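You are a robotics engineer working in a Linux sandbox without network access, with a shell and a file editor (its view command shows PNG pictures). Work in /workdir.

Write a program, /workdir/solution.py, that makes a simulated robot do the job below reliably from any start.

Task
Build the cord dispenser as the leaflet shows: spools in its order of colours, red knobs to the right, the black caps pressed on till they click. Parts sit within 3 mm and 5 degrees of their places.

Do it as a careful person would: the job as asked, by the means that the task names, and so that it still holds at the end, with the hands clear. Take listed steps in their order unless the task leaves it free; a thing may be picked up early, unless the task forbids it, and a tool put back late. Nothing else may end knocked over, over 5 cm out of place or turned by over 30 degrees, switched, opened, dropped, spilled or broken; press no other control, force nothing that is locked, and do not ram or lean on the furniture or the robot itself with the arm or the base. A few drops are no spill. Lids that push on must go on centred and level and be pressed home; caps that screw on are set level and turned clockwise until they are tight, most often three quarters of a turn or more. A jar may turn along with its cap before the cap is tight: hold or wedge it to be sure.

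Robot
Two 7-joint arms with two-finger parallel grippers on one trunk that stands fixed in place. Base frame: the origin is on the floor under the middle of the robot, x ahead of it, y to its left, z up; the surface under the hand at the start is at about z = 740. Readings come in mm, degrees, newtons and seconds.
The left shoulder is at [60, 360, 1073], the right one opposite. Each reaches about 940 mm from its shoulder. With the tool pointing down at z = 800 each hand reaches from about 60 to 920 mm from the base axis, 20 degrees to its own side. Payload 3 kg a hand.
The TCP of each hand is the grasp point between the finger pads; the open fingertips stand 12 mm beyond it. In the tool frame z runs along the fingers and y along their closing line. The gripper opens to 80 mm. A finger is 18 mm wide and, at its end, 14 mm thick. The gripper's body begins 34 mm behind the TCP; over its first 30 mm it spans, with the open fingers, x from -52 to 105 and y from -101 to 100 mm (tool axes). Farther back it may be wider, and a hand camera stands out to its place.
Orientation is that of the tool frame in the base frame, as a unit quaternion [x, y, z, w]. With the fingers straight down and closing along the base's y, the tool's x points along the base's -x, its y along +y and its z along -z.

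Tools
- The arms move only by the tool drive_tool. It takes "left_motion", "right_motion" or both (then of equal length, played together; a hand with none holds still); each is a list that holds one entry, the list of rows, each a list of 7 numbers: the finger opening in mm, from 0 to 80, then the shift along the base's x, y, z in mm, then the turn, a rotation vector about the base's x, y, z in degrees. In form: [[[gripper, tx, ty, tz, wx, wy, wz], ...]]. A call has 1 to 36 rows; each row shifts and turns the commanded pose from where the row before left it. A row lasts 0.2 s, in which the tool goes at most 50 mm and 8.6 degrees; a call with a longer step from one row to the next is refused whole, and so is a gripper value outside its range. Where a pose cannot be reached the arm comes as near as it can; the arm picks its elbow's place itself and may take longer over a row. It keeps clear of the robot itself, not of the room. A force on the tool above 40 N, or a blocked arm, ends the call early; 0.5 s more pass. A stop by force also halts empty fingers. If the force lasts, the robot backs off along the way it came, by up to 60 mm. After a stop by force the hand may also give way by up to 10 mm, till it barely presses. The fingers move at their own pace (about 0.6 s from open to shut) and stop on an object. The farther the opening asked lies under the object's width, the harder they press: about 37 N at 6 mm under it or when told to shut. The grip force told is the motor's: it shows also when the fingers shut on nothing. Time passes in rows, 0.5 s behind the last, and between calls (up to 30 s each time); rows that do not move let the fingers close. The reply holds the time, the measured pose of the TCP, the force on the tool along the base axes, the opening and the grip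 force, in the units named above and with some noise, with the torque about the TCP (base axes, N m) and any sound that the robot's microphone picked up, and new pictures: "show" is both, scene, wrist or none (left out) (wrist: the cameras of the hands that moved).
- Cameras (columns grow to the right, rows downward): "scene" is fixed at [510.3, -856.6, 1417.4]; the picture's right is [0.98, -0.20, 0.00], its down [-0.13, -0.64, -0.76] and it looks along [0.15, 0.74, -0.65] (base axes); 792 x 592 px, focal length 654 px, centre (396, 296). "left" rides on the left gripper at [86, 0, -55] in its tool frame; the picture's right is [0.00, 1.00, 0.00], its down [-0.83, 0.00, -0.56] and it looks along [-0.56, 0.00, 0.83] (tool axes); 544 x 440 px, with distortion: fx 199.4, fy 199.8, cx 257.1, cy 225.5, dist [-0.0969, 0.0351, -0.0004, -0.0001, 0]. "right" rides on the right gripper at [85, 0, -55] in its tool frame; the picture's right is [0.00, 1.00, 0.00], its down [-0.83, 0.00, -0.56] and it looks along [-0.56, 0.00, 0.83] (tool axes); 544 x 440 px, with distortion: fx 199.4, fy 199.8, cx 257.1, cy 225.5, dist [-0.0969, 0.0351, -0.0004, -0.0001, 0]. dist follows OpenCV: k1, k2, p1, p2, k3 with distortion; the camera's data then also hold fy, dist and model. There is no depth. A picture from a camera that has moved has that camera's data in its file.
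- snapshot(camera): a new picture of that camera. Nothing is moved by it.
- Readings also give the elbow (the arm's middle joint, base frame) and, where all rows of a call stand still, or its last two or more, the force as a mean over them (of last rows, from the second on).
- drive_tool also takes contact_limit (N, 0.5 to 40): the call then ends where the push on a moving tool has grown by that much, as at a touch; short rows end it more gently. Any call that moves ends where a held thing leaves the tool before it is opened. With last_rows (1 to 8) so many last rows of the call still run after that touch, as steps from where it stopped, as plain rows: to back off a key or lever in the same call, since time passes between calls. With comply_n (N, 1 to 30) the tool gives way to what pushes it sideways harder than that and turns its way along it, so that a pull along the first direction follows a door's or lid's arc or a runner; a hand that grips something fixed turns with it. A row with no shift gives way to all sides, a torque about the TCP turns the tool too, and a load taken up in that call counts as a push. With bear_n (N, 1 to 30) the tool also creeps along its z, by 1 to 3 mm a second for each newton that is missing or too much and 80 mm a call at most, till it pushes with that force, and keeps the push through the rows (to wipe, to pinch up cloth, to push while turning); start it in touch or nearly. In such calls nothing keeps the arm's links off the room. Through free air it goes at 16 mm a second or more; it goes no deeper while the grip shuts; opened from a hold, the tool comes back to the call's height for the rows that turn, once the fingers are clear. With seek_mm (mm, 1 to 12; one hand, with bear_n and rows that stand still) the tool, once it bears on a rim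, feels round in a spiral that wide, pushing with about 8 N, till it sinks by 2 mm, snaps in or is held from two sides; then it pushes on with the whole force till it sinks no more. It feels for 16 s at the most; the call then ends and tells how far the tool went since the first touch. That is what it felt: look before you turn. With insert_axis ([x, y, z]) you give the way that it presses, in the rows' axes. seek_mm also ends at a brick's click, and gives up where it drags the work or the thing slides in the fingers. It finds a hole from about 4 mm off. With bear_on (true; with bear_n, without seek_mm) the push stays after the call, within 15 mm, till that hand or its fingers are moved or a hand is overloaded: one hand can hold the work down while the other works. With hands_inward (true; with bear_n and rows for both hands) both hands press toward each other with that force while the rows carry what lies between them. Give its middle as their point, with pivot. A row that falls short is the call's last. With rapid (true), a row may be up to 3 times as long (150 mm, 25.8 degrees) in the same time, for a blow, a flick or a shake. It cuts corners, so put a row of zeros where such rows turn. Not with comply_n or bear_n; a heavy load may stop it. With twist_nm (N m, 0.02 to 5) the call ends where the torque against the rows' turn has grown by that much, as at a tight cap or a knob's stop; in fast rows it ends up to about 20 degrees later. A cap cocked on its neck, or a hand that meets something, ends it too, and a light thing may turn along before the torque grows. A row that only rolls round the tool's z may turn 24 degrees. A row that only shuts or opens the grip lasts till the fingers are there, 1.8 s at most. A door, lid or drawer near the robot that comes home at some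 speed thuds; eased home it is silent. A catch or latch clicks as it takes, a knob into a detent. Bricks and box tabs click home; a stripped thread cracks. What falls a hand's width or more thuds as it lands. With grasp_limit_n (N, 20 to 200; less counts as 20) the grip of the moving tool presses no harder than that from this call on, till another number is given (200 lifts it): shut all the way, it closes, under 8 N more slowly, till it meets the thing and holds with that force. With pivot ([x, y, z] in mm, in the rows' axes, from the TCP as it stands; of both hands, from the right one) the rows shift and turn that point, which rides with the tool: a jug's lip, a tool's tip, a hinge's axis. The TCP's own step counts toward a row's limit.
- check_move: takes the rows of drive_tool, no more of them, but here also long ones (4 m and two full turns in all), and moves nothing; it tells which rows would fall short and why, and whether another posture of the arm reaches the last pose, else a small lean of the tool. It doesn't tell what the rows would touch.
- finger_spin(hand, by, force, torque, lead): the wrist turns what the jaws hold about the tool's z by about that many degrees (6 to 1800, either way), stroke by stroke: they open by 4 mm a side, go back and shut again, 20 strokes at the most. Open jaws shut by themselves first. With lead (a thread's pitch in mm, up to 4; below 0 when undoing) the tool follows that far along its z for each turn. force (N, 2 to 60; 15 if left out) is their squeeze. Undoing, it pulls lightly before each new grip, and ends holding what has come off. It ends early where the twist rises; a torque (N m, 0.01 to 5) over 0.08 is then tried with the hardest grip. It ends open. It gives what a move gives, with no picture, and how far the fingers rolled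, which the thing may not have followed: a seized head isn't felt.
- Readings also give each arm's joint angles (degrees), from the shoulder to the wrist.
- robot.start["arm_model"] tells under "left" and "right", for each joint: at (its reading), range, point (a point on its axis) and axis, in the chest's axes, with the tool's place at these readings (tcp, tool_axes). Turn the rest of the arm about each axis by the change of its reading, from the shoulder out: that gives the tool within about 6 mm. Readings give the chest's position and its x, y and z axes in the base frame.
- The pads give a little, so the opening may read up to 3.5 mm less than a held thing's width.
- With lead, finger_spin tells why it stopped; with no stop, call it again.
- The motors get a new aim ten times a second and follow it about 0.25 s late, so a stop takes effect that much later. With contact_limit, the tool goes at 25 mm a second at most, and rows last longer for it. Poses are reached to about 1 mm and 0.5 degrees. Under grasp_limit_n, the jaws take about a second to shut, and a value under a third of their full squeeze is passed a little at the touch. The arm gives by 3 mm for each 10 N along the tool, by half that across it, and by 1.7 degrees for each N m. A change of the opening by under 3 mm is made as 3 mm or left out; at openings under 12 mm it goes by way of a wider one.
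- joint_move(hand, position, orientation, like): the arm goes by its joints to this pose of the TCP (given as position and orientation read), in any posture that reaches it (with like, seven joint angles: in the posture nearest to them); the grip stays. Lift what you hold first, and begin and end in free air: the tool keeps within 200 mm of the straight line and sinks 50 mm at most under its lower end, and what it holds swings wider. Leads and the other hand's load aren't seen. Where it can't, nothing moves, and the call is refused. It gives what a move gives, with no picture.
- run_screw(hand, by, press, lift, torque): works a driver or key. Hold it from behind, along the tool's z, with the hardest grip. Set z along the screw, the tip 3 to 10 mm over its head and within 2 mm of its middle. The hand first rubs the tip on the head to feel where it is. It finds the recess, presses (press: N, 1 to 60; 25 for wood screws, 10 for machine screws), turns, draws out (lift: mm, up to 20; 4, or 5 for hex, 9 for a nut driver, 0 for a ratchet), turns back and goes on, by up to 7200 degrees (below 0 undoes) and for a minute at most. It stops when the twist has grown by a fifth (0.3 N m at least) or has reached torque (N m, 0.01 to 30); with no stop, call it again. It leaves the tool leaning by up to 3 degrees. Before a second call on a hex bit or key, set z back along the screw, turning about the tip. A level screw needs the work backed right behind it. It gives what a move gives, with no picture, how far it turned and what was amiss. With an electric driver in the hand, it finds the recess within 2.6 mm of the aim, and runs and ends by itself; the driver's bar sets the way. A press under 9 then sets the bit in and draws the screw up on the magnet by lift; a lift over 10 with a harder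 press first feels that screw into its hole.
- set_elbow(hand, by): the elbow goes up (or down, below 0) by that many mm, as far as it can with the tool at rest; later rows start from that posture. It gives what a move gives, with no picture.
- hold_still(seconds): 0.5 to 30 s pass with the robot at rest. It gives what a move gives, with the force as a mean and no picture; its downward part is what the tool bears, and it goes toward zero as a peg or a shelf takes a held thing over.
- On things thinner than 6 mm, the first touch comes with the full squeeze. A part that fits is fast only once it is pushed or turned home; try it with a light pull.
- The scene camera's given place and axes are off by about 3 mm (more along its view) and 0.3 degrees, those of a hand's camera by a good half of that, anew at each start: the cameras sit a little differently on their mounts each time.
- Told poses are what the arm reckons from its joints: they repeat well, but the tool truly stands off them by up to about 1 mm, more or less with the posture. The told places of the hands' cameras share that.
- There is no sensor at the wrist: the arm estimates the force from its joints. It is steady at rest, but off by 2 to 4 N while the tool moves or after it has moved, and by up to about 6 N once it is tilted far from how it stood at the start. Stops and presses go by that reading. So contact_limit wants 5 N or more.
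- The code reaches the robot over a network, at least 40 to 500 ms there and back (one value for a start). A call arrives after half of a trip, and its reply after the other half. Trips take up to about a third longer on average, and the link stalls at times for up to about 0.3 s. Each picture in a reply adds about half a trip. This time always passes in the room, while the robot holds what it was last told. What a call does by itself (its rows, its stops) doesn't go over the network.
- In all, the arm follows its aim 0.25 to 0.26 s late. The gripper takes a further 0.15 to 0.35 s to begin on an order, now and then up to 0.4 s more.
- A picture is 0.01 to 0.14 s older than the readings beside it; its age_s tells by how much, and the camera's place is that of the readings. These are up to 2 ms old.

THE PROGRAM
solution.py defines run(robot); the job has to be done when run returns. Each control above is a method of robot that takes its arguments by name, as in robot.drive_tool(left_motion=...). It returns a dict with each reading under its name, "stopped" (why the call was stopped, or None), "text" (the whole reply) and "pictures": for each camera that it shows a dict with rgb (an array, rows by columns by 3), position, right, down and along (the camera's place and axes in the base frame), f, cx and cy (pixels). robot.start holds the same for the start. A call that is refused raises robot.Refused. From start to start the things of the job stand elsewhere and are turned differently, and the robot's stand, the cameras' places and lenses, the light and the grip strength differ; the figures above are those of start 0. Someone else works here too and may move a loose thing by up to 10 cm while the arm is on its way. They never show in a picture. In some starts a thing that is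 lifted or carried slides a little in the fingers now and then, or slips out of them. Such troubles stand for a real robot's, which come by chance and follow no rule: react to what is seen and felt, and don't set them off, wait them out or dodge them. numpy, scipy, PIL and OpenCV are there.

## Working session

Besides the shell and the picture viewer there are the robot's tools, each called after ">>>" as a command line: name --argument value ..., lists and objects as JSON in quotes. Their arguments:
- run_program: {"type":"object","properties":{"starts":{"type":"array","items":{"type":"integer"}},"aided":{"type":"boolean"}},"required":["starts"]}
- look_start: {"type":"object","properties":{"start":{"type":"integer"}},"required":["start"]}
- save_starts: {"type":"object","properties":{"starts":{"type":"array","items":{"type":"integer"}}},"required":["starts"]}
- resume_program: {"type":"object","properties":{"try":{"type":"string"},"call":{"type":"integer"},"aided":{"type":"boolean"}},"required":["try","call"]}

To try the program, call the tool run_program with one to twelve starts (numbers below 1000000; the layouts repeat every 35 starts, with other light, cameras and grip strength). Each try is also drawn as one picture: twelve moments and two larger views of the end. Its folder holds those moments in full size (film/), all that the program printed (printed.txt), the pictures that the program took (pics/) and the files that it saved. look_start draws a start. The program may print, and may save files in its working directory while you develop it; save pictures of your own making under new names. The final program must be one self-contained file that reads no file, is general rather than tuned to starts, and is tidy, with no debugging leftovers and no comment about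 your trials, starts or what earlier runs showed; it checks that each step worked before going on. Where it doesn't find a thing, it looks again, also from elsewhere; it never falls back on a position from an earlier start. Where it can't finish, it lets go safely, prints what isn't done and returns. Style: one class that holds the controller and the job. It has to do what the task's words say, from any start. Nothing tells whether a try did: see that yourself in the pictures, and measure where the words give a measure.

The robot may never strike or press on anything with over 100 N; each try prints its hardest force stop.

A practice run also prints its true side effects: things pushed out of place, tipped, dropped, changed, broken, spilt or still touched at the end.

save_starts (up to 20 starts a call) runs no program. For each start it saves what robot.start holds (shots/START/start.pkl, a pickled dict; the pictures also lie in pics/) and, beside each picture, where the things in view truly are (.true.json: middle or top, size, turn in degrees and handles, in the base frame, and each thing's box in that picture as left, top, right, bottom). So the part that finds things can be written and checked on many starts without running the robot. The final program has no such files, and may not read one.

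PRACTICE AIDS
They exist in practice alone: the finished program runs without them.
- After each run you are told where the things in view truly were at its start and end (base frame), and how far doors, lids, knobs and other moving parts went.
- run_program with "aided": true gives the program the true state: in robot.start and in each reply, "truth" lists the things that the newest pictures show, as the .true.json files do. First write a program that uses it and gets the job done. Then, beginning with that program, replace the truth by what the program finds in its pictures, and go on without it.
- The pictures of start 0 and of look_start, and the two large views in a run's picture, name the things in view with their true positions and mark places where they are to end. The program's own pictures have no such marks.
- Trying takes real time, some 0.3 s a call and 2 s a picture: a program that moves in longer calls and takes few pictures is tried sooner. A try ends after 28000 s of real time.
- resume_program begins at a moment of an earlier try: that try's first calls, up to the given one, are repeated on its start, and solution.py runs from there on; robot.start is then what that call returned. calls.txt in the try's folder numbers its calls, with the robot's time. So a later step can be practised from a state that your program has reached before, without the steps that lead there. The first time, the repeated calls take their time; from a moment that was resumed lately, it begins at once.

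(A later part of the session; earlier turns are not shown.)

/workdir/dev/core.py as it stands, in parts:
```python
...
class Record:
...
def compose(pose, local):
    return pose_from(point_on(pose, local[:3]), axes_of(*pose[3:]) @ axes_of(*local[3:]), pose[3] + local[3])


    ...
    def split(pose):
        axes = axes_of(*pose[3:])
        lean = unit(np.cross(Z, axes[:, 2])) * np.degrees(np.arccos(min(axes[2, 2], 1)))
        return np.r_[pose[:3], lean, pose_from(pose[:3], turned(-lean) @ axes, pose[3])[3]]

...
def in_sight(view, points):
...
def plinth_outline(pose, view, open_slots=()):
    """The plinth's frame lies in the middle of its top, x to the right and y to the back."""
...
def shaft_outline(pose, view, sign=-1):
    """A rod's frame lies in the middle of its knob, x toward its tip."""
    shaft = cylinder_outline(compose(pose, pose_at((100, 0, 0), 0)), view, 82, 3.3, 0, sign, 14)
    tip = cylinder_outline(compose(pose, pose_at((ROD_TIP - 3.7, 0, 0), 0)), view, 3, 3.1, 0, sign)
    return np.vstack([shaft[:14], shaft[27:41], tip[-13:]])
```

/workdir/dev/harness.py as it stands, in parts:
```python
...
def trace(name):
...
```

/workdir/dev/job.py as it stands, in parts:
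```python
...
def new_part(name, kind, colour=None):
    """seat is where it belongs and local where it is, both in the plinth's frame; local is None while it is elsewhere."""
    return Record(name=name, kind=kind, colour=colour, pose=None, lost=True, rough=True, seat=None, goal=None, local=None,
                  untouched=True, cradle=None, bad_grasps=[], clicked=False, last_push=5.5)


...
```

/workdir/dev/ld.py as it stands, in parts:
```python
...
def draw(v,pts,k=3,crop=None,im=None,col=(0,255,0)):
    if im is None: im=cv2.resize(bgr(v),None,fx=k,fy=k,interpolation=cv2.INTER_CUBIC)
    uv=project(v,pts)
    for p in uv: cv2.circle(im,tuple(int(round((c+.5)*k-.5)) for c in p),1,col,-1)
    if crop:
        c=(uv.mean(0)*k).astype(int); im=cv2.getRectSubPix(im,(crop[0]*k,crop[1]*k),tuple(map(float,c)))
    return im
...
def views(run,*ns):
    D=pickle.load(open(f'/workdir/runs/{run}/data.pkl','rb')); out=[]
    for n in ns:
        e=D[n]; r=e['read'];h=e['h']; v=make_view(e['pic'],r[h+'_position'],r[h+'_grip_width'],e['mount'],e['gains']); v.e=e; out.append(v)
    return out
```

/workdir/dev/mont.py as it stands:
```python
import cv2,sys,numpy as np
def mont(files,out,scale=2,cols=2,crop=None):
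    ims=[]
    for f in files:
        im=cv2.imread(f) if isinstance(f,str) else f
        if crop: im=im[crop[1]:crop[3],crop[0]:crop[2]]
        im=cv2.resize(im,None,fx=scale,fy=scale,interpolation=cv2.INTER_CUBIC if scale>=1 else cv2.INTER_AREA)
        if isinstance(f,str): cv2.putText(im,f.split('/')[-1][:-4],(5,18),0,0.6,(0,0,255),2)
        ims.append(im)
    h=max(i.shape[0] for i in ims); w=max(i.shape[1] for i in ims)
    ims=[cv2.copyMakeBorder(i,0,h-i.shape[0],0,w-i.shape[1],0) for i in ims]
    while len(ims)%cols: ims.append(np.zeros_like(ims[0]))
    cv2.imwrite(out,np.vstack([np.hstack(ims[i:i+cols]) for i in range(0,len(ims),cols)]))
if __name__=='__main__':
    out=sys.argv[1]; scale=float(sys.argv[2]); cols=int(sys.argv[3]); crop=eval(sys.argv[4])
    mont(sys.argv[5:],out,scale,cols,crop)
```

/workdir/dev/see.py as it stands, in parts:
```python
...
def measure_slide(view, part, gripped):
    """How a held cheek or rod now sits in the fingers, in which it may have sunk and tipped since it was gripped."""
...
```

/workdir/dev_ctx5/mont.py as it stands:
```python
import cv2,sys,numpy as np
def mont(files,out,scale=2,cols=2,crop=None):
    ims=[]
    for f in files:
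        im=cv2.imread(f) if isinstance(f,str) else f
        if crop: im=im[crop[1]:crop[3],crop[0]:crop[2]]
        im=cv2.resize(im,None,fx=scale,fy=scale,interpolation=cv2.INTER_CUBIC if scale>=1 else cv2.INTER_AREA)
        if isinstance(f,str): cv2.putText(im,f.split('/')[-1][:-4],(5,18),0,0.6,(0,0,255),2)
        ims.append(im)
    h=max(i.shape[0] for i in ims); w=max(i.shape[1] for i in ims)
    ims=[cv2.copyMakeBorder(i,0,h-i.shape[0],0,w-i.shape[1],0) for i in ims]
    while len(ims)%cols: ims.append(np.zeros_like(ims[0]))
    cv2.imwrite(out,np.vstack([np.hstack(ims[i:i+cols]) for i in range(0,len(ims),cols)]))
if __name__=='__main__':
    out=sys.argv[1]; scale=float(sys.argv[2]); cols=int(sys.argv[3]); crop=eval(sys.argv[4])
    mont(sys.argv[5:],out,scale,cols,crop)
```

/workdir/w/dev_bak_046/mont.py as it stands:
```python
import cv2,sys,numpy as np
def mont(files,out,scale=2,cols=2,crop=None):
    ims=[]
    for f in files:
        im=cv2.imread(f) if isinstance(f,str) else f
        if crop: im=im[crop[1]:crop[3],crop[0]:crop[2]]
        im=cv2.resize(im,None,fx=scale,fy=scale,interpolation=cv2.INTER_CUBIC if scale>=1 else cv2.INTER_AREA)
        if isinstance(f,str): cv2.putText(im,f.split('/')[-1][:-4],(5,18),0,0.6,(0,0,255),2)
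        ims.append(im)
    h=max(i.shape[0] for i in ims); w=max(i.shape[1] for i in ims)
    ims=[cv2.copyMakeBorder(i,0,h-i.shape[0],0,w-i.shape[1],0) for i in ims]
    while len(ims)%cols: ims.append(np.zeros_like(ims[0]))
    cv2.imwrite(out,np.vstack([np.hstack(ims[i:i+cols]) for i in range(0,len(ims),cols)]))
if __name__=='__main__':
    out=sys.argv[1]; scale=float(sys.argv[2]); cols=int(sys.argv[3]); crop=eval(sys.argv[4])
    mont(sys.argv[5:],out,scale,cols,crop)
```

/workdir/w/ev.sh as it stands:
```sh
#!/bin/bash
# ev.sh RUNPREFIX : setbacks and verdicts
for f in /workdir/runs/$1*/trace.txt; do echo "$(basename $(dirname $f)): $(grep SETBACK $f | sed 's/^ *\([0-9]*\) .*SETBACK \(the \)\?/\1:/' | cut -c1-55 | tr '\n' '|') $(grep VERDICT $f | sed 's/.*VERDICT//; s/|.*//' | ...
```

```bash
cd /workdir/w; cat > q.py <<'EOF'
import sys; sys.path.insert(0,'/workdir/dev')
from ld import *
ims=[]; part=new_part('r',ROD,'red')
for run,ns in (('043_start47',(66,67)),):
    for v in views(run,*ns):
        g=v.e['load']['gripped']; P=compose(v.hand,g); h,sc=measure_slide(v,part,g)
        im=draw(v,shaft_outline(P,v)[::2,:3],2); im=draw(v,shaft_outline(compose(v.hand,h),v)[::2,:3],2,im=im,col=(0,0,255)); ims.append(im[:600,200:850])
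cv2.imwrite('a.png',np.hstack(ims))
EOF
python3 q.py; grep -B3 -A14 "measure_slide v66" ../runs/043_start47/trace.txt | sed 's/  */ /g' | cut -c1-170
```

```text
 186 500.3 = True
 186 500.3 put_finger left [-78.30 28.00 31.90]
 191 510.0 note_slide v66
 191 510.0 measure_slide v66 -> [[ -0.9 0.3 -7.2 -179.3 -60.4 0. ] 0.65]
 191 510.0 = held-gripped [ -0.6 -0.3 -1.1 0.4 -10.5 -0.5] true-est [-2.2 -0.6 16.1] yaw 179.0 tilt 90
 196 516.8 thread second rod 295.80
 198 523.3 right [ 637.7 -339.9 785.9 -91.4 -60.1 -0.4] F [-4.7, 1.1, 1.9] w 18.8 stopped in row 10 (right hand): the force on the tool changed by as mu 
 200 526.7 right [ 638.1 -329. 786.1 -91.4 -60.7 -0.7] F [-3.5, 1.4, 1.0] w 18.8 stopped in row 7 (right hand): the force on the tool changed by as muc 
 202 530.4 right [ 637.7 -313.7 789. -91.4 -59.1 -0.5] F [-2.1, 3.2, 5.4] w 18.8 stopped in row 7 (right hand): the force on the tool changed by as muc 
 203 531.7 OFF right aim [ 638.8 -318.8 785.5 -90.5 -60.4 -0.6] by [-1.7 3.1 3.8 -0.6 1. -0.1] j [-18. 43. 8. 108. 61. 64. 35.] 
 204 533.0 right [ 637.3 -315.3 788.8 -91.2 -58.9 -0.6] F [-5.4, 0.6, 2.5] w 18.8 stopped in row 3 (right hand): the force on the tool changed by as muc 
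 205 534.8 OFF right aim [ 634.9 -320.3 785.5 -92.3 -60.4 -0.6] by [3.2 1.8 3.9 0.7 0.9 0.4] j [-18. 43. 8. 108. 62. 64. 34.] 
 206 536.1 right [ 638.1 -318.6 788.8 -91.8 -58.9 -0.2] F [-4.2, -0.2, 2.2] w 18.8 stopped in row 3 (right hand): the force on the tool changed by as muc 
 207 537.9 OFF right aim [ 638.8 -323.7 783.5 -90.5 -61.3 -0.6] by [-1.9 3.5 6.3 -0.7 1.6 -0.4] j [-18. 43. 8. 108. 61. 65. 35.] 
 208 539.3 right [ 637.6 -319.8 789.2 -91.4 -59.1 -1.2] F [-7.2, 1.4, 8.2] w 18.8 stopped in row 4 (right hand): the force on the tool changed by as muc 
 210 542.4 right [ 635.1 -320.9 788.5 -92.4 -59.4 -0.7] F [-3.3, -0.2, 1.9] w 18.8 stopped in row 4 (right hand): the force on the tool changed by as muc 
 212 546.0 right [ 636.2 -314. 785.4 -92.4 -60.5 -0.5] F [-3.4, 0.6, 1.4] w 18.8 stopped in row 6 (right hand): the force on the tool changed by as muc 
 214 549.3 right [ 639.5 -307.9 788.1 -90.5 -59.5 -0.7] F [-3.6, 1.0, -0.1] w 18.8 stopped in row 5 (right hand): the force on the tool changed by as muc 
```

View /workdir/w/a.png

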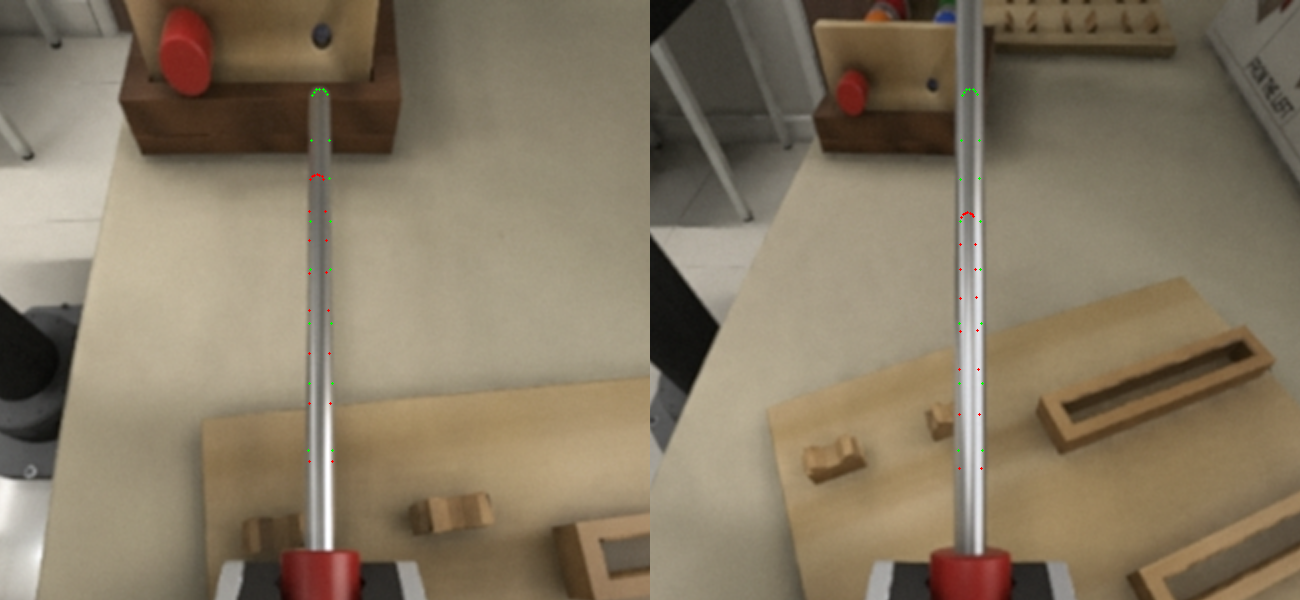

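>>> run_program --starts '[58,59,60,61,62,63,64,65,66,67]' --aided true

```text
start 58: the program ran to its end; ended at 982 s after 352 calls; force stops 1, the hardest at 40 N; side effects: none; picture: runs/047_start58/film.png
truly, at the start (base frame, mm): dispenser plinth middle [702.0, -139.0, 757.0], turned -91.0 degrees; dispenser cheek middle [774.0, -336.0, 781.0], turned -76.0 degrees; dispenser cheek middle [793.0, -414.0, 781.0], turned -76.0 degrees; cherry cord spool middle [767.0, 80.0, 765.0], turned 0.0 degrees; tangerine cord spool middle [705.0, 160.0, 765.0], turned 0.0 degrees; canary cord spool middle [829.0, 80.0, 765.0], turned 0.0 degrees; fern cord spool middle [705.0, 80.0, 765.0], turned 0.0 degrees; cobalt cord spool middle [829.0, 160.0, 765.0], turned 0.0 degrees; iris cord spool middle [767.0, 160.0, 765.0], turned 0.0 degrees; spool rod middle [637.0, -412.0, 767.0], turned -166.0 degrees; spool rod middle [691.0, -399.0, 767.0], turned -166.0 degrees; rod cap middle [644.0, 160.0, 761.0], turned 180.0 degrees; rod cap middle [644.0, 80.0, 761.0], turned 180.0 degrees; spool board middle [740.0, 120.0, 749.0], turned -90.0 degrees; spool pack middle [622.0, 375.0, 759.0], turned -95.0 degrees; spool pack middle [710.0, 375.0, 759.0], turned -84.0 degrees
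truly, at the end (base frame, mm): dispenser plinth middle [638.0, -70.0, 757.0], turned -92.0 degrees; dispenser cheek middle [636.0, -144.0, 782.0], turned -92.0 degrees; dispenser cheek middle [640.0, 4.0, 782.0], turned -92.0 degrees; cherry cord spool middle [611.0, -24.0, 783.0], turned -1.0 degrees; tangerine cord spool middle [610.0, -71.0, 782.0], turned -2.0 degrees; canary cord spool middle [608.0, -115.0, 782.0], turned 178.0 degrees; fern cord spool middle [667.0, -24.0, 782.0], turned -2.0 degrees; cobalt cord spool middle [667.0, -69.0, 782.0], turned -2.0 degrees; iris cord spool middle [664.0, -117.0, 782.0], turned -3.0 degrees; spool rod middle [610.0, -73.0, 782.0], turned 178.0 degrees; spool rod middle [666.0, -75.0, 782.0], turned 178.0 degrees; rod cap middle [613.0, 20.0, 782.0], turned -1.0 degrees; rod cap middle [669.0, 18.0, 782.0], turned 178.0 degrees; spool pack middle [622.0, 469.0, 759.0], turned -86.0 degrees; spool pack middle [622.0, 375.0, 759.0], turned -95.0 degrees; calculator middle [350.0, -630.0, 810.0], turned 174.0 degrees
The cord dispenser is built.
worst 2.2 far 0  2

start 59: the program ran to its end; ended at 838 s after 276 calls; force stops 0; side effects: none; picture: runs/047_start59/film.png
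truly, at the start (base frame, mm): dispenser plinth middle [703.0, -127.0, 757.0], turned -112.0 degrees; dispenser cheek middle [778.0, -373.0, 781.0], turned -87.0 degrees; dispenser cheek middle [782.0, -453.0, 781.0], turned -87.0 degrees; cherry cord spool middle [767.0, 80.0, 765.0], turned 0.0 degrees; tangerine cord spool middle [705.0, 160.0, 765.0], turned 0.0 degrees; canary cord spool middle [829.0, 80.0, 765.0], turned 0.0 degrees; fern cord spool middle [705.0, 80.0, 765.0], turned 0.0 degrees; cobalt cord spool middle [829.0, 160.0, 765.0], turned 0.0 degrees; iris cord spool middle [767.0, 160.0, 765.0], turned 0.0 degrees; spool rod middle [630.0, -421.0, 767.0], turned -177.0 degrees; spool rod middle [685.0, -418.0, 767.0], turned -177.0 degrees; rod cap middle [644.0, 160.0, 761.0], turned 180.0 degrees; rod cap middle [644.0, 80.0, 761.0], turned 180.0 degrees; spool board middle [740.0, 120.0, 749.0], turned -90.0 degrees; spool pack middle [622.0, 375.0, 759.0], turned -95.0 degrees; spool pack middle [710.0, 375.0, 759.0], turned -84.0 degrees
truly, at the end (base frame, mm): dispenser plinth middle [648.0, -75.0, 757.0], turned -91.0 degrees; dispenser cheek middle [647.0, -150.0, 782.0], turned -91.0 degrees; dispenser cheek middle [649.0, -1.0, 782.0], turned -91.0 degrees; cherry cord spool middle [621.0, -29.0, 783.0], turned -1.0 degrees; tangerine cord spool middle [620.0, -76.0, 782.0], turned -1.0 degrees; canary cord spool middle [620.0, -121.0, 782.0], turned 179.0 degrees; fern cord spool middle [677.0, -30.0, 782.0], turned -1.0 degrees; cobalt cord spool middle [676.0, -76.0, 783.0], turned 179.0 degrees; iris cord spool middle [676.0, -122.0, 783.0], turned -1.0 degrees; spool rod middle [620.0, -79.0, 782.0], turned 179.0 degrees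; spool rod middle [676.0, -79.0, 782.0], turned 179.0 degrees; rod cap middle [621.0, 14.0, 782.0], turned 179.0 degrees; rod cap middle [677.0, 14.0, 782.0], turned 0.0 degrees; spool pack middle [622.0, 469.0, 759.0], turned -86.0 degrees; spool pack middle [622.0, 375.0, 759.0], turned -95.0 degrees; calculator middle [350.0, -630.0, 810.0], turned 174.0 degrees
The cord dispenser is built.
worst 1.6 far 0  0

start 60: the program ran to its end; ended at 1769 s after 559 calls; force stops 0; side effects: none; picture: runs/047_start60/film.png
truly, at the start (base frame, mm): dispenser plinth middle [721.0, -255.0, 757.0], turned -73.0 degrees; dispenser cheek middle [780.0, -466.0, 781.0], turned -83.0 degrees; dispenser cheek middle [790.0, -545.0, 781.0], turned -83.0 degrees; cherry cord spool middle [767.0, -20.0, 765.0], turned 0.0 degrees; tangerine cord spool middle [705.0, 60.0, 765.0], turned 0.0 degrees; canary cord spool middle [829.0, -20.0, 765.0], turned 0.0 degrees; fern cord spool middle [705.0, -20.0, 765.0], turned 0.0 degrees; cobalt cord spool middle [829.0, 60.0, 765.0], turned 0.0 degrees; iris cord spool middle [767.0, 60.0, 765.0], turned 0.0 degrees; spool rod middle [635.0, -526.0, 767.0], turned -173.0 degrees; spool rod middle [690.0, -519.0, 767.0], turned -173.0 degrees; rod cap middle [644.0, 60.0, 761.0], turned 180.0 degrees; rod cap middle [644.0, -20.0, 761.0], turned 180.0 degrees; calculator middle [350.0, -730.0, 810.0], turned 174.0 degrees; rubber stamp middle [380.0, -850.0, 839.0], turned -172.0 degrees; spool pack middle [622.0, 369.0, 759.0], turned -86.0 degrees
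truly, at the end (base frame, mm): dispenser plinth middle [610.0, -174.0, 757.0], turned -90.0 degrees; dispenser cheek middle [610.0, -249.0, 782.0], turned -90.0 degrees; dispenser cheek middle [611.0, -100.0, 782.0], turned -90.0 degrees; cherry cord spool middle [583.0, -128.0, 782.0], turned 0.0 degrees; tangerine cord spool middle [583.0, -174.0, 783.0], turned 0.0 degrees; canary cord spool middle [582.0, -220.0, 783.0], turned -1.0 degrees; fern cord spool middle [639.0, -128.0, 782.0], turned -1.0 degrees; cobalt cord spool middle [638.0, -174.0, 783.0], turned 0.0 degrees; iris cord spool middle [639.0, -221.0, 782.0], turned 0.0 degrees; spool rod middle [582.0, -177.0, 782.0], turned 179.0 degrees; spool rod middle [638.0, -178.0, 782.0], turned -1.0 degrees; rod cap middle [639.0, -85.0, 782.0], turned 179.0 degrees; rod cap middle [583.0, -84.0, 782.0], turned 179.0 degrees; spool pack middle [622.0, 369.0, 759.0], turned -86.0 degrees; spool pack middle [622.0, 275.0, 759.0], turned -95.0 degrees; spool pack middle [710.0, 369.0, 759.0], turned -92.0 degrees
Could not centre the first rod: the first rod is not to be found. Not done: centre the first rod; centre the second rod; check the cheeks and the spools.
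worst 1.7 far 0  8

start 61: the program ran to its end; ended at 1325 s after 438 calls; force stops 0; side effects: none; picture: runs/047_start61/film.png
truly, at the start (base frame, mm): dispenser plinth middle [769.0, -107.0, 757.0], turned -56.0 degrees; dispenser cheek middle [845.0, -330.0, 781.0], turned -90.0 degrees; dispenser cheek middle [845.0, -410.0, 781.0], turned -90.0 degrees; cherry cord spool middle [817.0, 130.0, 765.0], turned 0.0 degrees; tangerine cord spool middle [755.0, 210.0, 765.0], turned 0.0 degrees; canary cord spool middle [879.0, 130.0, 765.0], turned 0.0 degrees; fern cord spool middle [755.0, 130.0, 765.0], turned 0.0 degrees; cobalt cord spool middle [879.0, 210.0, 765.0], turned 0.0 degrees; iris cord spool middle [817.0, 210.0, 765.0], turned 0.0 degrees; spool rod middle [694.0, -371.0, 767.0], turned 180.0 degrees; spool rod middle [749.0, -371.0, 767.0], turned 180.0 degrees; rod cap middle [694.0, 210.0, 761.0], turned 180.0 degrees; rod cap middle [694.0, 130.0, 761.0], turned 180.0 degrees; rubber stamp middle [430.0, -700.0, 839.0], turned -172.0 degrees; calculator middle [400.0, -580.0, 810.0], turned 174.0 degrees; spool board middle [790.0, 170.0, 749.0], turned -90.0 degrees
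truly, at the end (base frame, mm): dispenser plinth middle [668.0, -12.0, 757.0], turned -91.0 degrees; dispenser cheek middle [668.0, -87.0, 782.0], turned -91.0 degrees; dispenser cheek middle [669.0, 62.0, 782.0], turned -91.0 degrees; cherry cord spool middle [641.0, 33.0, 782.0], turned -1.0 degrees; tangerine cord spool middle [640.0, -12.0, 782.0], turned 179.0 degrees; canary cord spool middle [640.0, -59.0, 782.0], turned -1.0 degrees; fern cord spool middle [697.0, 34.0, 782.0], turned 178.0 degrees; cobalt cord spool middle [696.0, -15.0, 782.0], turned -1.0 degrees; iris cord spool middle [695.0, -59.0, 782.0], turned -1.0 degrees; spool rod middle [640.0, -15.0, 782.0], turned 179.0 degrees; spool rod middle [696.0, -16.0, 782.0], turned 179.0 degrees; rod cap middle [641.0, 78.0, 782.0], turned 179.0 degrees; rod cap middle [697.0, 77.0, 782.0], turned 179.0 degrees; calculator middle [400.0, -580.0, 810.0], turned 174.0 degrees; rubber stamp middle [430.0, -700.0, 839.0], turned -172.0 degrees; spool pack middle [672.0, 425.0, 759.0], turned -95.0 degrees
The cord dispenser is built.
worst 2.5 far 0 cobalt cord spool [ 2.5  0.  -0.3] 0 2

start 62: the program ran to its end; ended at 818 s after 297 calls; force stops 1, the hardest at 41 N; side effects: none; picture: runs/047_start62/film.png
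truly, at the start (base frame, mm): dispenser plinth middle [736.0, -99.0, 757.0], turned -74.0 degrees; dispenser cheek middle [789.0, -324.0, 781.0], turned -91.0 degrees; dispenser cheek middle [788.0, -404.0, 781.0], turned -91.0 degrees; cherry cord spool middle [767.0, 130.0, 765.0], turned 0.0 degrees; tangerine cord spool middle [705.0, 210.0, 765.0], turned 0.0 degrees; canary cord spool middle [829.0, 130.0, 765.0], turned 0.0 degrees; fern cord spool middle [705.0, 130.0, 765.0], turned 0.0 degrees; cobalt cord spool middle [829.0, 210.0, 765.0], turned 0.0 degrees; iris cord spool middle [767.0, 210.0, 765.0], turned 0.0 degrees; spool rod middle [638.0, -363.0, 767.0], turned 179.0 degrees; spool rod middle [693.0, -364.0, 767.0], turned 179.0 degrees; rod cap middle [644.0, 210.0, 761.0], turned 180.0 degrees; rod cap middle [644.0, 130.0, 761.0], turned 180.0 degrees; spool board middle [740.0, 170.0, 749.0], turned -90.0 degrees; spool pack middle [622.0, 425.0, 759.0], turned -95.0 degrees; spool pack middle [710.0, 425.0, 759.0], turned -84.0 degrees
truly, at the end (base frame, mm): dispenser plinth middle [670.0, -42.0, 757.0], turned -91.0 degrees; dispenser cheek middle [670.0, -116.0, 782.0], turned -91.0 degrees; dispenser cheek middle [671.0, 32.0, 782.0], turned -91.0 degrees; cherry cord spool middle [643.0, 4.0, 782.0], turned -1.0 degrees; tangerine cord spool middle [643.0, -42.0, 782.0], turned -1.0 degrees; canary cord spool middle [642.0, -88.0, 782.0], turned -1.0 degrees; fern cord spool middle [699.0, 4.0, 782.0], turned -1.0 degrees; cobalt cord spool middle [699.0, -42.0, 782.0], turned -1.0 degrees; iris cord spool middle [698.0, -89.0, 782.0], turned -1.0 degrees; spool rod middle [642.0, -45.0, 782.0], turned 179.0 degrees; spool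 rod middle [698.0, -46.0, 782.0], turned 179.0 degrees; rod cap middle [699.0, 47.0, 782.0], turned 179.0 degrees; rod cap middle [643.0, 48.0, 782.0], turned 179.0 degrees; spool pack middle [622.0, 425.0, 759.0], turned -95.0 degrees; calculator middle [350.0, -580.0, 810.0], turned 174.0 degrees; spool pack middle [622.0, 519.0, 759.0], turned -86.0 degrees
The cord dispenser is built.
worst 1.4 far 0  0

start 63: the program ran to its end; ended at 774 s after 291 calls; force stops 0; side effects: none; picture: runs/047_start63/film.png
truly, at the start (base frame, mm): dispenser plinth middle [779.0, -105.0, 757.0], turned -79.0 degrees; dispenser cheek middle [822.0, -312.0, 781.0], turned -83.0 degrees; dispenser cheek middle [832.0, -392.0, 781.0], turned -83.0 degrees; cherry cord spool middle [817.0, 130.0, 765.0], turned 0.0 degrees; tangerine cord spool middle [755.0, 210.0, 765.0], turned 0.0 degrees; canary cord spool middle [879.0, 130.0, 765.0], turned 0.0 degrees; fern cord spool middle [755.0, 130.0, 765.0], turned 0.0 degrees; cobalt cord spool middle [879.0, 210.0, 765.0], turned 0.0 degrees; iris cord spool middle [817.0, 210.0, 765.0], turned 0.0 degrees; spool rod middle [678.0, -373.0, 767.0], turned -172.0 degrees; spool rod middle [732.0, -365.0, 767.0], turned -172.0 degrees; rod cap middle [694.0, 210.0, 761.0], turned 180.0 degrees; rod cap middle [694.0, 130.0, 761.0], turned 180.0 degrees; spool board middle [790.0, 170.0, 749.0], turned -90.0 degrees; spool pack middle [672.0, 425.0, 759.0], turned -95.0 degrees; rod board middle [773.0, -359.0, 753.0], turned -83.0 degrees
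truly, at the end (base frame, mm): dispenser plinth middle [677.0, -38.0, 757.0], turned -90.0 degrees; dispenser cheek middle [676.0, -112.0, 782.0], turned -90.0 degrees; dispenser cheek middle [677.0, 37.0, 782.0], turned -90.0 degrees; cherry cord spool middle [648.0, 7.0, 782.0], turned 180.0 degrees; tangerine cord spool middle [649.0, -39.0, 782.0], turned -1.0 degrees; canary cord spool middle [648.0, -84.0, 782.0], turned 0.0 degrees; fern cord spool middle [705.0, 7.0, 783.0], turned 0.0 degrees; cobalt cord spool middle [705.0, -40.0, 783.0], turned 0.0 degrees; iris cord spool middle [705.0, -85.0, 782.0], turned -2.0 degrees; spool rod middle [648.0, -42.0, 782.0], turned 180.0 degrees; spool rod middle [704.0, -42.0, 782.0], turned 180.0 degrees; rod cap middle [649.0, 51.0, 782.0], turned 180.0 degrees; rod cap middle [705.0, 51.0, 782.0], turned 180.0 degrees; calculator middle [400.0, -580.0, 810.0], turned 174.0 degrees; rubber stamp middle [430.0, -700.0, 839.0], turned -172.0 degrees; spool pack middle [672.0, 425.0, 759.0], turned -95.0 degrees
The cord dispenser is built.
worst 2.1 far 0  0

start 64: the program ran to its end; ended at 808 s after 286 calls; force stops 0; side effects: none; picture: runs/047_start64/film.png
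truly, at the start (base frame, mm): dispenser plinth middle [742.0, -123.0, 757.0], turned -78.0 degrees; dispenser cheek middle [787.0, -369.0, 781.0], turned -94.0 degrees; dispenser cheek middle [782.0, -448.0, 781.0], turned -94.0 degrees; cherry cord spool middle [767.0, 80.0, 765.0], turned 0.0 degrees; tangerine cord spool middle [705.0, 160.0, 765.0], turned 0.0 degrees; canary cord spool middle [829.0, 80.0, 765.0], turned 0.0 degrees; fern cord spool middle [705.0, 80.0, 765.0], turned 0.0 degrees; cobalt cord spool middle [829.0, 160.0, 765.0], turned 0.0 degrees; iris cord spool middle [767.0, 160.0, 765.0], turned 0.0 degrees; spool rod middle [634.0, -400.0, 767.0], turned 176.0 degrees; spool rod middle [689.0, -403.0, 767.0], turned 176.0 degrees; rod cap middle [644.0, 160.0, 761.0], turned 180.0 degrees; rod cap middle [644.0, 80.0, 761.0], turned 180.0 degrees; spool pack middle [622.0, 375.0, 759.0], turned -95.0 degrees; spool board middle [740.0, 120.0, 749.0], turned -90.0 degrees; rod board middle [729.0, -405.0, 753.0], turned -94.0 degrees
truly, at the end (base frame, mm): dispenser plinth middle [647.0, -76.0, 757.0], turned -90.0 degrees; dispenser cheek middle [647.0, -150.0, 782.0], turned -90.0 degrees; dispenser cheek middle [648.0, -1.0, 782.0], turned -90.0 degrees; cherry cord spool middle [620.0, -29.0, 782.0], turned -1.0 degrees; tangerine cord spool middle [620.0, -75.0, 782.0], turned 0.0 degrees; canary cord spool middle [619.0, -122.0, 782.0], turned -179.0 degrees; fern cord spool middle [676.0, -30.0, 783.0], turned -1.0 degrees; cobalt cord spool middle [676.0, -76.0, 783.0], turned -1.0 degrees; iris cord spool middle [675.0, -122.0, 783.0], turned 0.0 degrees; spool rod middle [619.0, -79.0, 782.0], turned 180.0 degrees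; spool rod middle [675.0, -80.0, 782.0], turned 180.0 degrees; rod cap middle [676.0, 13.0, 782.0], turned 0.0 degrees; rod cap middle [620.0, 14.0, 782.0], turned 180.0 degrees; spool pack middle [622.0, 469.0, 759.0], turned -86.0 degrees; spool pack middle [622.0, 375.0, 759.0], turned -95.0 degrees; calculator middle [350.0, -630.0, 810.0], turned 174.0 degrees
The cord dispenser is built.
worst 1.8 far 0  0

start 65: the program ran to its end; ended at 1005 s after 381 calls; force stops 1, the hardest at 40 N; side effects: none; picture: runs/047_start65/film.png
truly, at the start (base frame, mm): dispenser plinth middle [728.0, -118.0, 757.0], turned -62.0 degrees; dispenser cheek middle [786.0, -385.0, 781.0], turned -107.0 degrees; dispenser cheek middle [763.0, -461.0, 781.0], turned -107.0 degrees; cherry cord spool middle [767.0, 80.0, 765.0], turned 0.0 degrees; tangerine cord spool middle [705.0, 160.0, 765.0], turned 0.0 degrees; canary cord spool middle [829.0, 80.0, 765.0], turned 0.0 degrees; fern cord spool middle [705.0, 80.0, 765.0], turned 0.0 degrees; cobalt cord spool middle [829.0, 160.0, 765.0], turned 0.0 degrees; iris cord spool middle [767.0, 160.0, 765.0], turned 0.0 degrees; spool rod middle [630.0, -381.0, 767.0], turned 163.0 degrees; spool rod middle [683.0, -397.0, 767.0], turned 163.0 degrees; rod cap middle [644.0, 160.0, 761.0], turned 180.0 degrees; rod cap middle [644.0, 80.0, 761.0], turned 180.0 degrees; spool pack middle [622.0, 375.0, 759.0], turned -95.0 degrees; spool board middle [740.0, 120.0, 749.0], turned -90.0 degrees; spool pack middle [710.0, 375.0, 759.0], turned -84.0 degrees
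truly, at the end (base frame, mm): dispenser plinth middle [648.0, -60.0, 757.0], turned -89.0 degrees; dispenser cheek middle [649.0, -135.0, 782.0], turned -89.0 degrees; dispenser cheek middle [647.0, 14.0, 782.0], turned -89.0 degrees; cherry cord spool middle [620.0, -15.0, 783.0], turned 1.0 degrees; tangerine cord spool middle [620.0, -61.0, 783.0], turned 0.0 degrees; canary cord spool middle [620.0, -107.0, 782.0], turned -179.0 degrees; fern cord spool middle [676.0, -14.0, 782.0], turned 2.0 degrees; cobalt cord spool middle [676.0, -61.0, 783.0], turned 1.0 degrees; iris cord spool middle [677.0, -106.0, 782.0], turned 1.0 degrees; spool rod middle [620.0, -65.0, 782.0], turned -179.0 degrees; spool rod middle [676.0, -64.0, 782.0], turned -179.0 degrees; rod cap middle [675.0, 29.0, 782.0], turned -179.0 degrees; rod cap middle [619.0, 28.0, 782.0], turned -179.0 degrees; spool pack middle [622.0, 469.0, 759.0], turned -86.0 degrees; spool pack middle [622.0, 375.0, 759.0], turned -95.0 degrees; calculator middle [350.0, -630.0, 810.0], turned 174.0 degrees
The cord dispenser is built.
worst 1.6 far 0  2

start 66: the program ran to its end; ended at 740 s after 292 calls; force stops 0; side effects: none; picture: runs/047_start66/film.png
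truly, at the start (base frame, mm): dispenser plinth middle [719.0, -88.0, 757.0], turned -55.0 degrees; dispenser cheek middle [791.0, -325.0, 781.0], turned -97.0 degrees; dispenser cheek middle [781.0, -405.0, 781.0], turned -97.0 degrees; cherry cord spool middle [767.0, 130.0, 765.0], turned 0.0 degrees; tangerine cord spool middle [705.0, 210.0, 765.0], turned 0.0 degrees; canary cord spool middle [829.0, 130.0, 765.0], turned 0.0 degrees; fern cord spool middle [705.0, 130.0, 765.0], turned 0.0 degrees; cobalt cord spool middle [829.0, 210.0, 765.0], turned 0.0 degrees; iris cord spool middle [767.0, 210.0, 765.0], turned 0.0 degrees; spool rod middle [636.0, -348.0, 767.0], turned 173.0 degrees; spool rod middle [691.0, -355.0, 767.0], turned 173.0 degrees; rod cap middle [644.0, 210.0, 761.0], turned 180.0 degrees; rod cap middle [644.0, 130.0, 761.0], turned 180.0 degrees; spool board middle [740.0, 170.0, 749.0], turned -90.0 degrees; rod board middle [731.0, -358.0, 753.0], turned -97.0 degrees; spool pack middle [622.0, 425.0, 759.0], turned -95.0 degrees
truly, at the end (base frame, mm): dispenser plinth middle [668.0, -43.0, 757.0], turned -91.0 degrees; dispenser cheek middle [667.0, -117.0, 782.0], turned -91.0 degrees; dispenser cheek middle [670.0, 32.0, 782.0], turned -91.0 degrees; cherry cord spool middle [642.0, 3.0, 783.0], turned -1.0 degrees; tangerine cord spool middle [641.0, -43.0, 782.0], turned -1.0 degrees; canary cord spool middle [640.0, -88.0, 782.0], turned -3.0 degrees; fern cord spool middle [698.0, 3.0, 782.0], turned -1.0 degrees; cobalt cord spool middle [697.0, -43.0, 783.0], turned -1.0 degrees; iris cord spool middle [696.0, -89.0, 782.0], turned -1.0 degrees; spool rod middle [640.0, -46.0, 782.0], turned 179.0 degrees; spool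 rod middle [696.0, -46.0, 782.0], turned 179.0 degrees; rod cap middle [698.0, 47.0, 782.0], turned -1.0 degrees; rod cap middle [642.0, 47.0, 782.0], turned 179.0 degrees; spool pack middle [622.0, 425.0, 759.0], turned -95.0 degrees; calculator middle [350.0, -580.0, 810.0], turned 174.0 degrees; spool pack middle [622.0, 519.0, 759.0], turned -86.0 degrees
The cord dispenser is built.
worst 1.7 far 0  0

start 67: the program ran to its end; ended at 554 s after 211 calls; force stops 0; side effects: none; picture: runs/047_start67/film.png
truly, at the start (base frame, mm): dispenser plinth middle [798.0, -62.0, 757.0], turned -74.0 degrees; dispenser cheek middle [848.0, -338.0, 781.0], turned -104.0 degrees; dispenser cheek middle [829.0, -415.0, 781.0], turned -104.0 degrees; cherry cord spool middle [817.0, 130.0, 765.0], turned 0.0 degrees; tangerine cord spool middle [755.0, 210.0, 765.0], turned 0.0 degrees; canary cord spool middle [879.0, 130.0, 765.0], turned 0.0 degrees; fern cord spool middle [755.0, 130.0, 765.0], turned 0.0 degrees; cobalt cord spool middle [879.0, 210.0, 765.0], turned 0.0 degrees; iris cord spool middle [817.0, 210.0, 765.0], turned 0.0 degrees; spool rod middle [692.0, -342.0, 767.0], turned 166.0 degrees; spool rod middle [745.0, -355.0, 767.0], turned 166.0 degrees; rod cap middle [694.0, 210.0, 761.0], turned 180.0 degrees; rod cap middle [694.0, 130.0, 761.0], turned 180.0 degrees; spool board middle [790.0, 170.0, 749.0], turned -90.0 degrees; spool pack middle [672.0, 425.0, 759.0], turned -95.0 degrees; rod board middle [785.0, -363.0, 753.0], turned -104.0 degrees
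truly, at the end (base frame, mm): dispenser plinth middle [682.0, -24.0, 757.0], turned -91.0 degrees; dispenser cheek middle [681.0, -98.0, 782.0], turned -91.0 degrees; dispenser cheek middle [683.0, 51.0, 782.0], turned -91.0 degrees; cherry cord spool middle [655.0, 23.0, 782.0], turned -1.0 degrees; tangerine cord spool middle [755.0, 210.0, 765.0], turned 0.0 degrees; canary cord spool middle [954.0, 67.0, 754.0], turned -179.0 degrees; fern cord spool middle [711.0, 22.0, 782.0], turned -1.0 degrees; cobalt cord spool middle [710.0, -25.0, 782.0], turned -1.0 degrees; iris cord spool middle [710.0, -71.0, 782.0], turned -1.0 degrees; spool rod middle [692.0, -342.0, 767.0], turned 167.0 degrees; spool rod middle [745.0, -354.0, 767.0], turned 167.0 degrees; rod cap middle [696.0, 210.0, 761.0], turned 0.0 degrees; rod cap middle [695.0, 130.0, 761.0], turned 179.0 degrees; calculator middle [400.0, -580.0, 810.0], turned 174.0 degrees; rubber stamp middle [430.0, -700.0, 839.0], turned -172.0 degrees; spool pack middle [672.0, 425.0, 759.0], turned -95.0 degrees
Could not lay the front row of spools: no way to grip the yellow spool. Not done: lay the front row of spools; thread the first rod; thread the second rod; press on the first cap; press on the second cap; centre the first rod; centre the second rod; check the cheeks and the spools.
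worst 331.4 far 6  8
```

```bash
cd /workdir/w; ./ev.sh 047 | cut -c1-330; n=$(grep -n "centre_rod" ../runs/047_start60/trace.txt | sed -n 3p | cut -d: -f1); sed -n "$n,+28p" ../runs/047_start60/trace.txt | sed 's/  */ /g' | cut -c1-170
```

```text
047_start58: 221:rod does not go through|301:second cap slipped out of the fingers|  worst 2.2 far 0  
047_start59:   worst 1.6 far 0  
047_start60: 349:first rod is not to be found|380:first rod is not to be found|408:first rod is not to be found|437:first rod is not to be found|465:first rod is not to be found|491:first rod is not to be found|521:first rod is not to be found|550:first rod is not to be found|  worst 1.7 far 0  
047_start61: 234:rod does not go through|292:rod does not go through|  worst 2.5 far 0 cobalt cord spool [ 2.5  0.  -0.3] 0 
047_start62:   worst 1.4 far 0  
047_start63:   worst 2.1 far 0  
047_start64:   worst 1.8 far 0  
047_start65: 38:left cheek slipped out of the fingers|243:rod does not go through|  worst 1.6 far 0  
047_start66:   worst 1.7 far 0  
047_start67: 156:yellow spool slipped out of the fingers|167:no way to grip the yellow spool|173:no way to grip the yellow spool|179:no way to grip the yellow spool|185:no way to grip the yellow spool|191:no way to grip the yellow spool|197:no way to grip the yellow spool|203:no way to grip the yellow spool|  worst 331.4 far 6  
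 318 913.8 centre_rod first rod
 318 913.8 see_plinth right
 325 948.0 survey 3
 328 961.8 = [v106 v107 v108]
 330 973.0 = [v109 v110] plinth [ 598.9 -169.2 759.9 -90. ] true-est [11.1 -4.8 0. ] red [-46.4 -28. 14.5 0. ] orange [ -0.6 -28. 14.5 0. ] yellow [ 45.2 -28. 14.5 0. ] g
 330 973.0 locate first rod
 330 973.0 examine first rod [ 570.9 -258.2 773.8 90. 0. 0. ]
 332 983.5 measure [v111 v112] -> [[ 580.4 -262.6 786.6 -3.7 -13.7 0. ] 0.00]
 332 983.5 survey 0
 335 992.5 measure [v115] -> [[ 579.2 -249.7 764. 0. 0. 0. ] 0.00]
 335 992.5 measure [v115] -> [[ 581.7 -167.8 764. 0. 0. 0. ] 0.00]
 335 992.5 measure [v115] -> [[ 639.8 -250.1 764. 0. 0. 0. ] 0.00]
 335 992.5 measure [v115] -> [[ 580.8 -100.6 764. 0. 0. 0. ] 0.00]
 335 992.5 = [v113 v114 v115]
 335 992.5 examine first rod [ 579.2 -249.7 764. 0. 0. 0. ]
 336 1000.2 examine first rod [ 581.7 -167.8 764. 0. 0. 0. ]
 337 1002.3 examine first rod [ 639.8 -250.1 764. 0. 0. 0. ]
 338 1004.5 survey 1
 341 1012.4 measure [v119] -> [[ 582. -255. 766.6 63.8 0. 0. ] 0.59]
 341 1012.4 measure [v119] -> [[ 641.6 -254.6 766.6 88.8 0. 0. ] 1.00]
 341 1012.4 = [v119 v120 v121]
 341 1012.4 examine first rod [ 641.4 -253.5 764. 0. 0. 0. ]
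 342 1020.0 examine first rod [ 581.5 -253.1 764. 0. 0. 0. ]
 343 1021.9 survey 2
 346 1030.6 measure [v126] -> [[ 581.6 -267.3 766.6 61.2 0. 0. ] 0.00]
 346 1030.6 measure [v126] -> [[ 636.2 -247.5 764. 0. 0. 0. ] 0.00]
 346 1030.6 measure [v126] -> [[ 578.5 -161. 764. 0. 0. 0. ] 0.00]
 346 1030.6 measure [v126] -> [[ 578.9 -270.3 766.6 57.7 0. 0. ] 0.00]
 346 1030.6 = [v124 v125 v126]
```

```bash
cd /workdir/w; n=$(grep -n "SETBACK" ../runs/047_start67/trace.txt | head -1 | cut -d: -f1); sed -n "$((n-12)),+40p" ../runs/047_start67/trace.txt | sed 's/  */ /g' | cut -c1-190
```

```text
 144 392.4 = held-gripped [0. 0. 0. 0. 0. 0.] true-est [-0.2 -0.8 0.7] yaw 1.0 tilt 91
 148 398.6 let_go [817.1 129.9 765.3 90.5 0. 0. ]
 149 401.4 locate yellow spool
 149 401.4 examine yellow spool [817.1 129.9 765.3 90.5 0. 0. ]
 151 406.6 measure [v54 v55] -> [[817.3 130. 765.3 90.5 0. 0. ] 0.72]
 151 406.6 = [817.3 130. 765.3 90.5 0. 0. ]
 151 406.6 = [817.3 130. 765.3 90.5 0. 0. ] true-est [0. 0.3 0.7] yaw 0.0 tilt 90
 151 406.6 close_on yellow spool plan(left [0. 0. 7.5 0. 0. 0. ] at [817. 130. 772.8 -89.5 0. 2. ] cost 3)
 154 413.6 = w 28.0
 155 414.9 = left
 156 417.6 lose 
 156 417.6 left [741.3 40. 869.1 -89.9 0.1 1.1] F [-0.5, -0.7, -0.8] w 0.0 stopped in row 10 (left hand): the held thing left the tool; the comma ['heard: thud']
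 156 417.6 SETBACK the yellow spool slipped out of the fingers
 156 417.6 recover 
 158 419.4 see_plinth left
 160 424.5 = [v56 v57] plinth [682.1 -23.6 768.3 -90.9] true-est [-0.1 -0.4 -0.1] red [-45.5 -28. 14.5 0. ] green [-45.8 28. 14.5 0. ] blue [ 0.5 28. 14.5 0. ] purple [46.2 28. 14.5 0. ]
 160 424.5 set_spool yellow spool
 160 424.5 bring_plinth 
 160 424.5 fetch yellow spool [left right] [[ 45.9 -28. 14.5 0. 0. 0. ]]
 160 424.5 locate yellow spool
 160 424.5 examine yellow spool [764. 67.1 762. -89.9 -0.1 1.1]
 161 427.4 survey 0
 164 435.0 measure [v60] -> [[942.1 70.1 765.3 95. 0. 0. ] 1.00]
 164 435.0 = [v59 v60 v61]
 164 435.0 examine yellow spool [944.1 67.5 764. 0. 0. 0. ]
 167 449.8 measure [v62 v63] -> [[954.4 67.5 754.8 93.3 0. 0. ] 0.93]
 167 449.8 = [954.4 67.5 754.8 93.3 0. 0. ]
 167 449.8 = [954.4 67.5 754.8 93.3 0. 0. ] true-est [-0.5 0.4 -0.8] yaw -179.0 tilt 90
 167 449.8 make_room yellow spool
 167 449.8 SETBACK no way to grip the yellow spool
 167 449.8 recover 
 169 454.1 see_plinth left
 171 459.5 = [v64 v65] plinth [681.9 -23.5 768.4 -90.9] true-est [ 0.1 -0.5 -0.1] red [-45.6 -28. 14.5 0. ] green [-45.6 28. 14.5 0. ] blue [ 0.5 28. 14.5 0. ] purple [46. 28. 14.5 0. ]
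 171 459.5 set_spool yellow spool
 171 459.5 bring_plinth 
 171 459.5 fetch yellow spool [left right] [[ 45.9 -28. 14.5 0. 0. 0. ]]
 171 459.5 locate yellow spool
 171 459.5 examine yellow spool [954.4 67.5 754.8 93.3 0. 0. ]
 173 466.1 measure [v66 v67] -> [[953.9 67.5 755.1 93.4 0. 0. ] 0.89]
 173 466.1 = [953.9 67.5 755.1 93.4 0. 0. ]
 173 466.1 = [953.9 67.5 755.1 93.4 0. 0. ] true-est [-0.5 -0.1 -1.1] yaw -179.0 tilt 90
```

```bash
cd /workdir/w; cat > slips.py <<'EOF'
import glob,re,sys
for f in sorted(glob.glob('/workdir/runs/*/trace.txt')):
    L=open(f).read().split('\n')
    for i,l in enumerate(L):
        if 'SETBACK' in l and 'slipped' in l:
            name=re.search(r'SETBACK the (.*) slipped',l).group(1)
            t=float(l.split()[1]); 
            pk=[x for x in L[:i] if 'close_on '+name in x]
            t0=[x for x in L[:i] if '= w ' in x]
            at=re.search(r'(left|right) \[([^\]]*)\].*?(row \d+)?(?: \(|$)',L[i-1])
            row=re.search(r'row \d+',L[i-1])
            src=re.search(r' at \[([^\]]*)\]',pk[-1]).group(1).split()[:2] if pk else ''
            nxt=[x for x in L[i:] if 'true-est' in x and 'yaw' in x and 'held' not in x]
            loc=[k for k in range(i,len(L)) if 'locate '+name in L[k]]
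            end=next((re.search(r'\[([^\]]*)\]',x).group(1).split()[:5] for x in L[loc[0]:] if 'true-est' in x and 'yaw' in x),None) if loc else None
            v=[x for x in L if 'VERDICT' in x]
            print(f.split('/')[3],name,'dt %.1f'%(t-float(t0[-1].split()[1])) if t0 else '',row and row.group(0),'from',*src,'at',*(at.group(2).split()[:3] if at else []),'->',*(end or []),'|',v[0].split('VERDICT')[1][:18] if v else '')
EOF
python3 slips.py
```

```text
022_start0 red spool  row 13 from 768.1 80.3 at 799.4 -27.9 827.1 -> 822.4 -24.1 763.6 137.1 90. |  worst 346.7 far 5
022_start0 red spool  row 1 from 817.6 -25.7 at 816.2 3.7 823.4 -> 764.8 -38.1 755.2 38.5 0. |  worst 346.7 far 5
023_start4 blue spool  row 17 from 878.4 160.2 at 863.5 159.4 813. -> 856.3 159.8 771.1 133.4 -19.3 |  worst 335.8 far 5
028_start0 blue spool  row 3 from 828.6 160.4 at 828.7 161.4 795.4 -> 828.9 162.6 765.3 -90.1 0. |  worst 1.6 far 0  
033_start12 red spool  row 9 from 767.6 30.9 at 686.8 -16.3 860.7 -> 713.2 -76.5 755.1 89.9 0. |  worst 2.0 far 0  
033_start6 right cheek  row 6 from 786.6 -319.5 at 773.6 -263.3 840.2 -> 786.3 -319.8 781. 0.3 0. |  worst 336.8 far 1
033_start6 right cheek  row 4 from 786.3 -319.8 at 780.9 -296.2 840.6 -> 781. -299.2 765.5 -0.1 -0. |  worst 336.8 far 1
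038_start31 right cheek  row 4 from 583.5 -196.8 at 583.3 -197.3 836.9 -> 607.5 -192.5 743.9 366.6 178.3 |  worst 318.3 far 1
039_start22 blue spool  row 1 from 878. 210.9 at 878.3 211.3 797.9 -> 879. 217.6 765.3 91.5 0. |  worst 1.6 far 0  
039_start22 blue spool  row 10 from 877.6 217.6 at 816.8 210.6 824. -> 817.4 206.8 765.3 90.2 0. |  worst 1.6 far 0  
044_start40 left cheek  row 17 from 792. -397.3 at 699.3 -101.7 880.8 -> 708. -190.3 743.5 178.9 0. |  worst 92.6 far 3 
046_start40 orange spool  row 9 from 705.6 210.5 at 677.7 114.6 861.3 -> 680.3 182.8 778.2 57.9 -71.9 |  worst 2.1 far 0  
046_start54 second cap  row 1 from 646.5 61.1 at 646.5 61. 796.6 -> 646.2 50.3 761.1 -100.6 0. |  worst 2.5 far 0 t
047_start58 second cap  row 3 from 647.8 79.9 at 647.7 80.2 793.7 -> 647.6 78.8 761.1 -85. 0. |  worst 2.2 far 0  
047_start65 left cheek  row 5 from 762.8 -459.5 at 762.7 -459.9 880.1 -> 763.6 -458.9 780.2 165.1 0. |  worst 1.6 far 0  
047_start67 yellow spool  row 10 from 817. 130. at 741.3 40. 869.1 -> 954.4 67.5 754.8 93.3 0. |  worst 331.4 far 6
```

```bash
cd /workdir/w; cat > q.py <<'EOF'
import sys; sys.path.insert(0,'/workdir/dev')
from ld import *
ims=[]
vs=views('047_start60',100,101,102,103)
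for v in vs:
    P=v.e['plinth']; o=plinth_outline(P,v); o=o[(o[:,10]>0)&in_sight(v,o[:,:3])]
    print(v.e['tag'],v.e['call'],P,v.hand,v.e['mount'],fit([v],lambda p,v:plinth_outline(p,v),P,[5,5,1,3,0,0]))
    ims.append(draw(v,o[:,:3],2,crop=(200,170)))
cv2.imwrite('a.png',np.hstack(ims))
EOF
python3 q.py; grep "plinth \[" ../runs/047_start60/trace.txt | sed 's/  */ /g' | cut -c1-90 | sed -n 22,40p
```

```text
see_plinth 320 [ 610.05 -175.12  768.98  -90.36    0.      0.  ] [ 599.   -199.9   880.     64.34   -0.23   -0.01] [-0.   -0.41  1.34 -0.13  0.21 -0.08] (array([ 611.11, -174.43,  768.07,  -90.54,    0.  ,    0.  ]), np.float64(0.7978723404255319))
see_plinth 321 [ 610.05 -175.12  768.98  -90.36    0.      0.  ] [ 583.8  -175.5   879.9    -0.38   -0.12    0.16] [-0.   -0.41  1.34 -0.13  0.21 -0.08] (array([ 609.75, -176.85,  770.46,  -91.04,    0.  ,    0.  ]), np.float64(0.6694915254237288))
see_plinth 322 [ 599.44 -180.87  755.82  -89.97    0.      0.  ] [ 586.   -212.3   876.     65.09   -0.16    0.1 ] [-0.   -0.41  1.34 -0.13  0.21 -0.08] (array([ 597.74, -171.86,  745.13,  -90.23,    0.  ,    0.  ]), np.float64(0.5677966101694916))
see_plinth 323 [ 599.44 -180.87  755.82  -89.97    0.      0.  ] [ 566.7  -181.2   875.9     0.21    0.02    0.24] [-0.   -0.41  1.34 -0.13  0.21 -0.08] (array([ 599.83, -182.7 ,  756.52,  -90.07,    0.  ,    0.  ]), np.float64(0.5338983050847458))
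 330 973.0 = [v109 v110] plinth [ 598.9 -169.2 759.9 -90. ] true-est [11.1 -4.8 0. ] red [
 355 1062.3 = [v132 v133] plinth [ 611. -174.7 768.3 -90.5] true-est [-1. 0.7 0.5] red [-4
 384 1165.0 = [v158 v159] plinth [ 611. -174.7 768.2 -90.6] true-est [-1. 0.7 0.6] red [-4
 412 1263.7 = [v183 v184] plinth [ 611.1 -174.6 767.9 -90.6] true-est [-1.1 0.6 0.6] red [
 441 1366.0 = [v208 v209] plinth [ 611.1 -174.6 768. -90.6] true-est [-1.1 0.6 0.6] red [-
 469 1464.0 = [v233 v234] plinth [ 610.9 -174.7 767.8 -90.6] true-est [-0.9 0.7 0.6] red [
 495 1555.8 = [v257 v258] plinth [ 610.9 -174.5 768. -90.6] true-est [-0.9 0.5 0.6] red [-
 525 1661.9 = [v284 v285] plinth [ 610.9 -174.6 768. -90.6] true-est [-0.9 0.6 0.6] red [-
```

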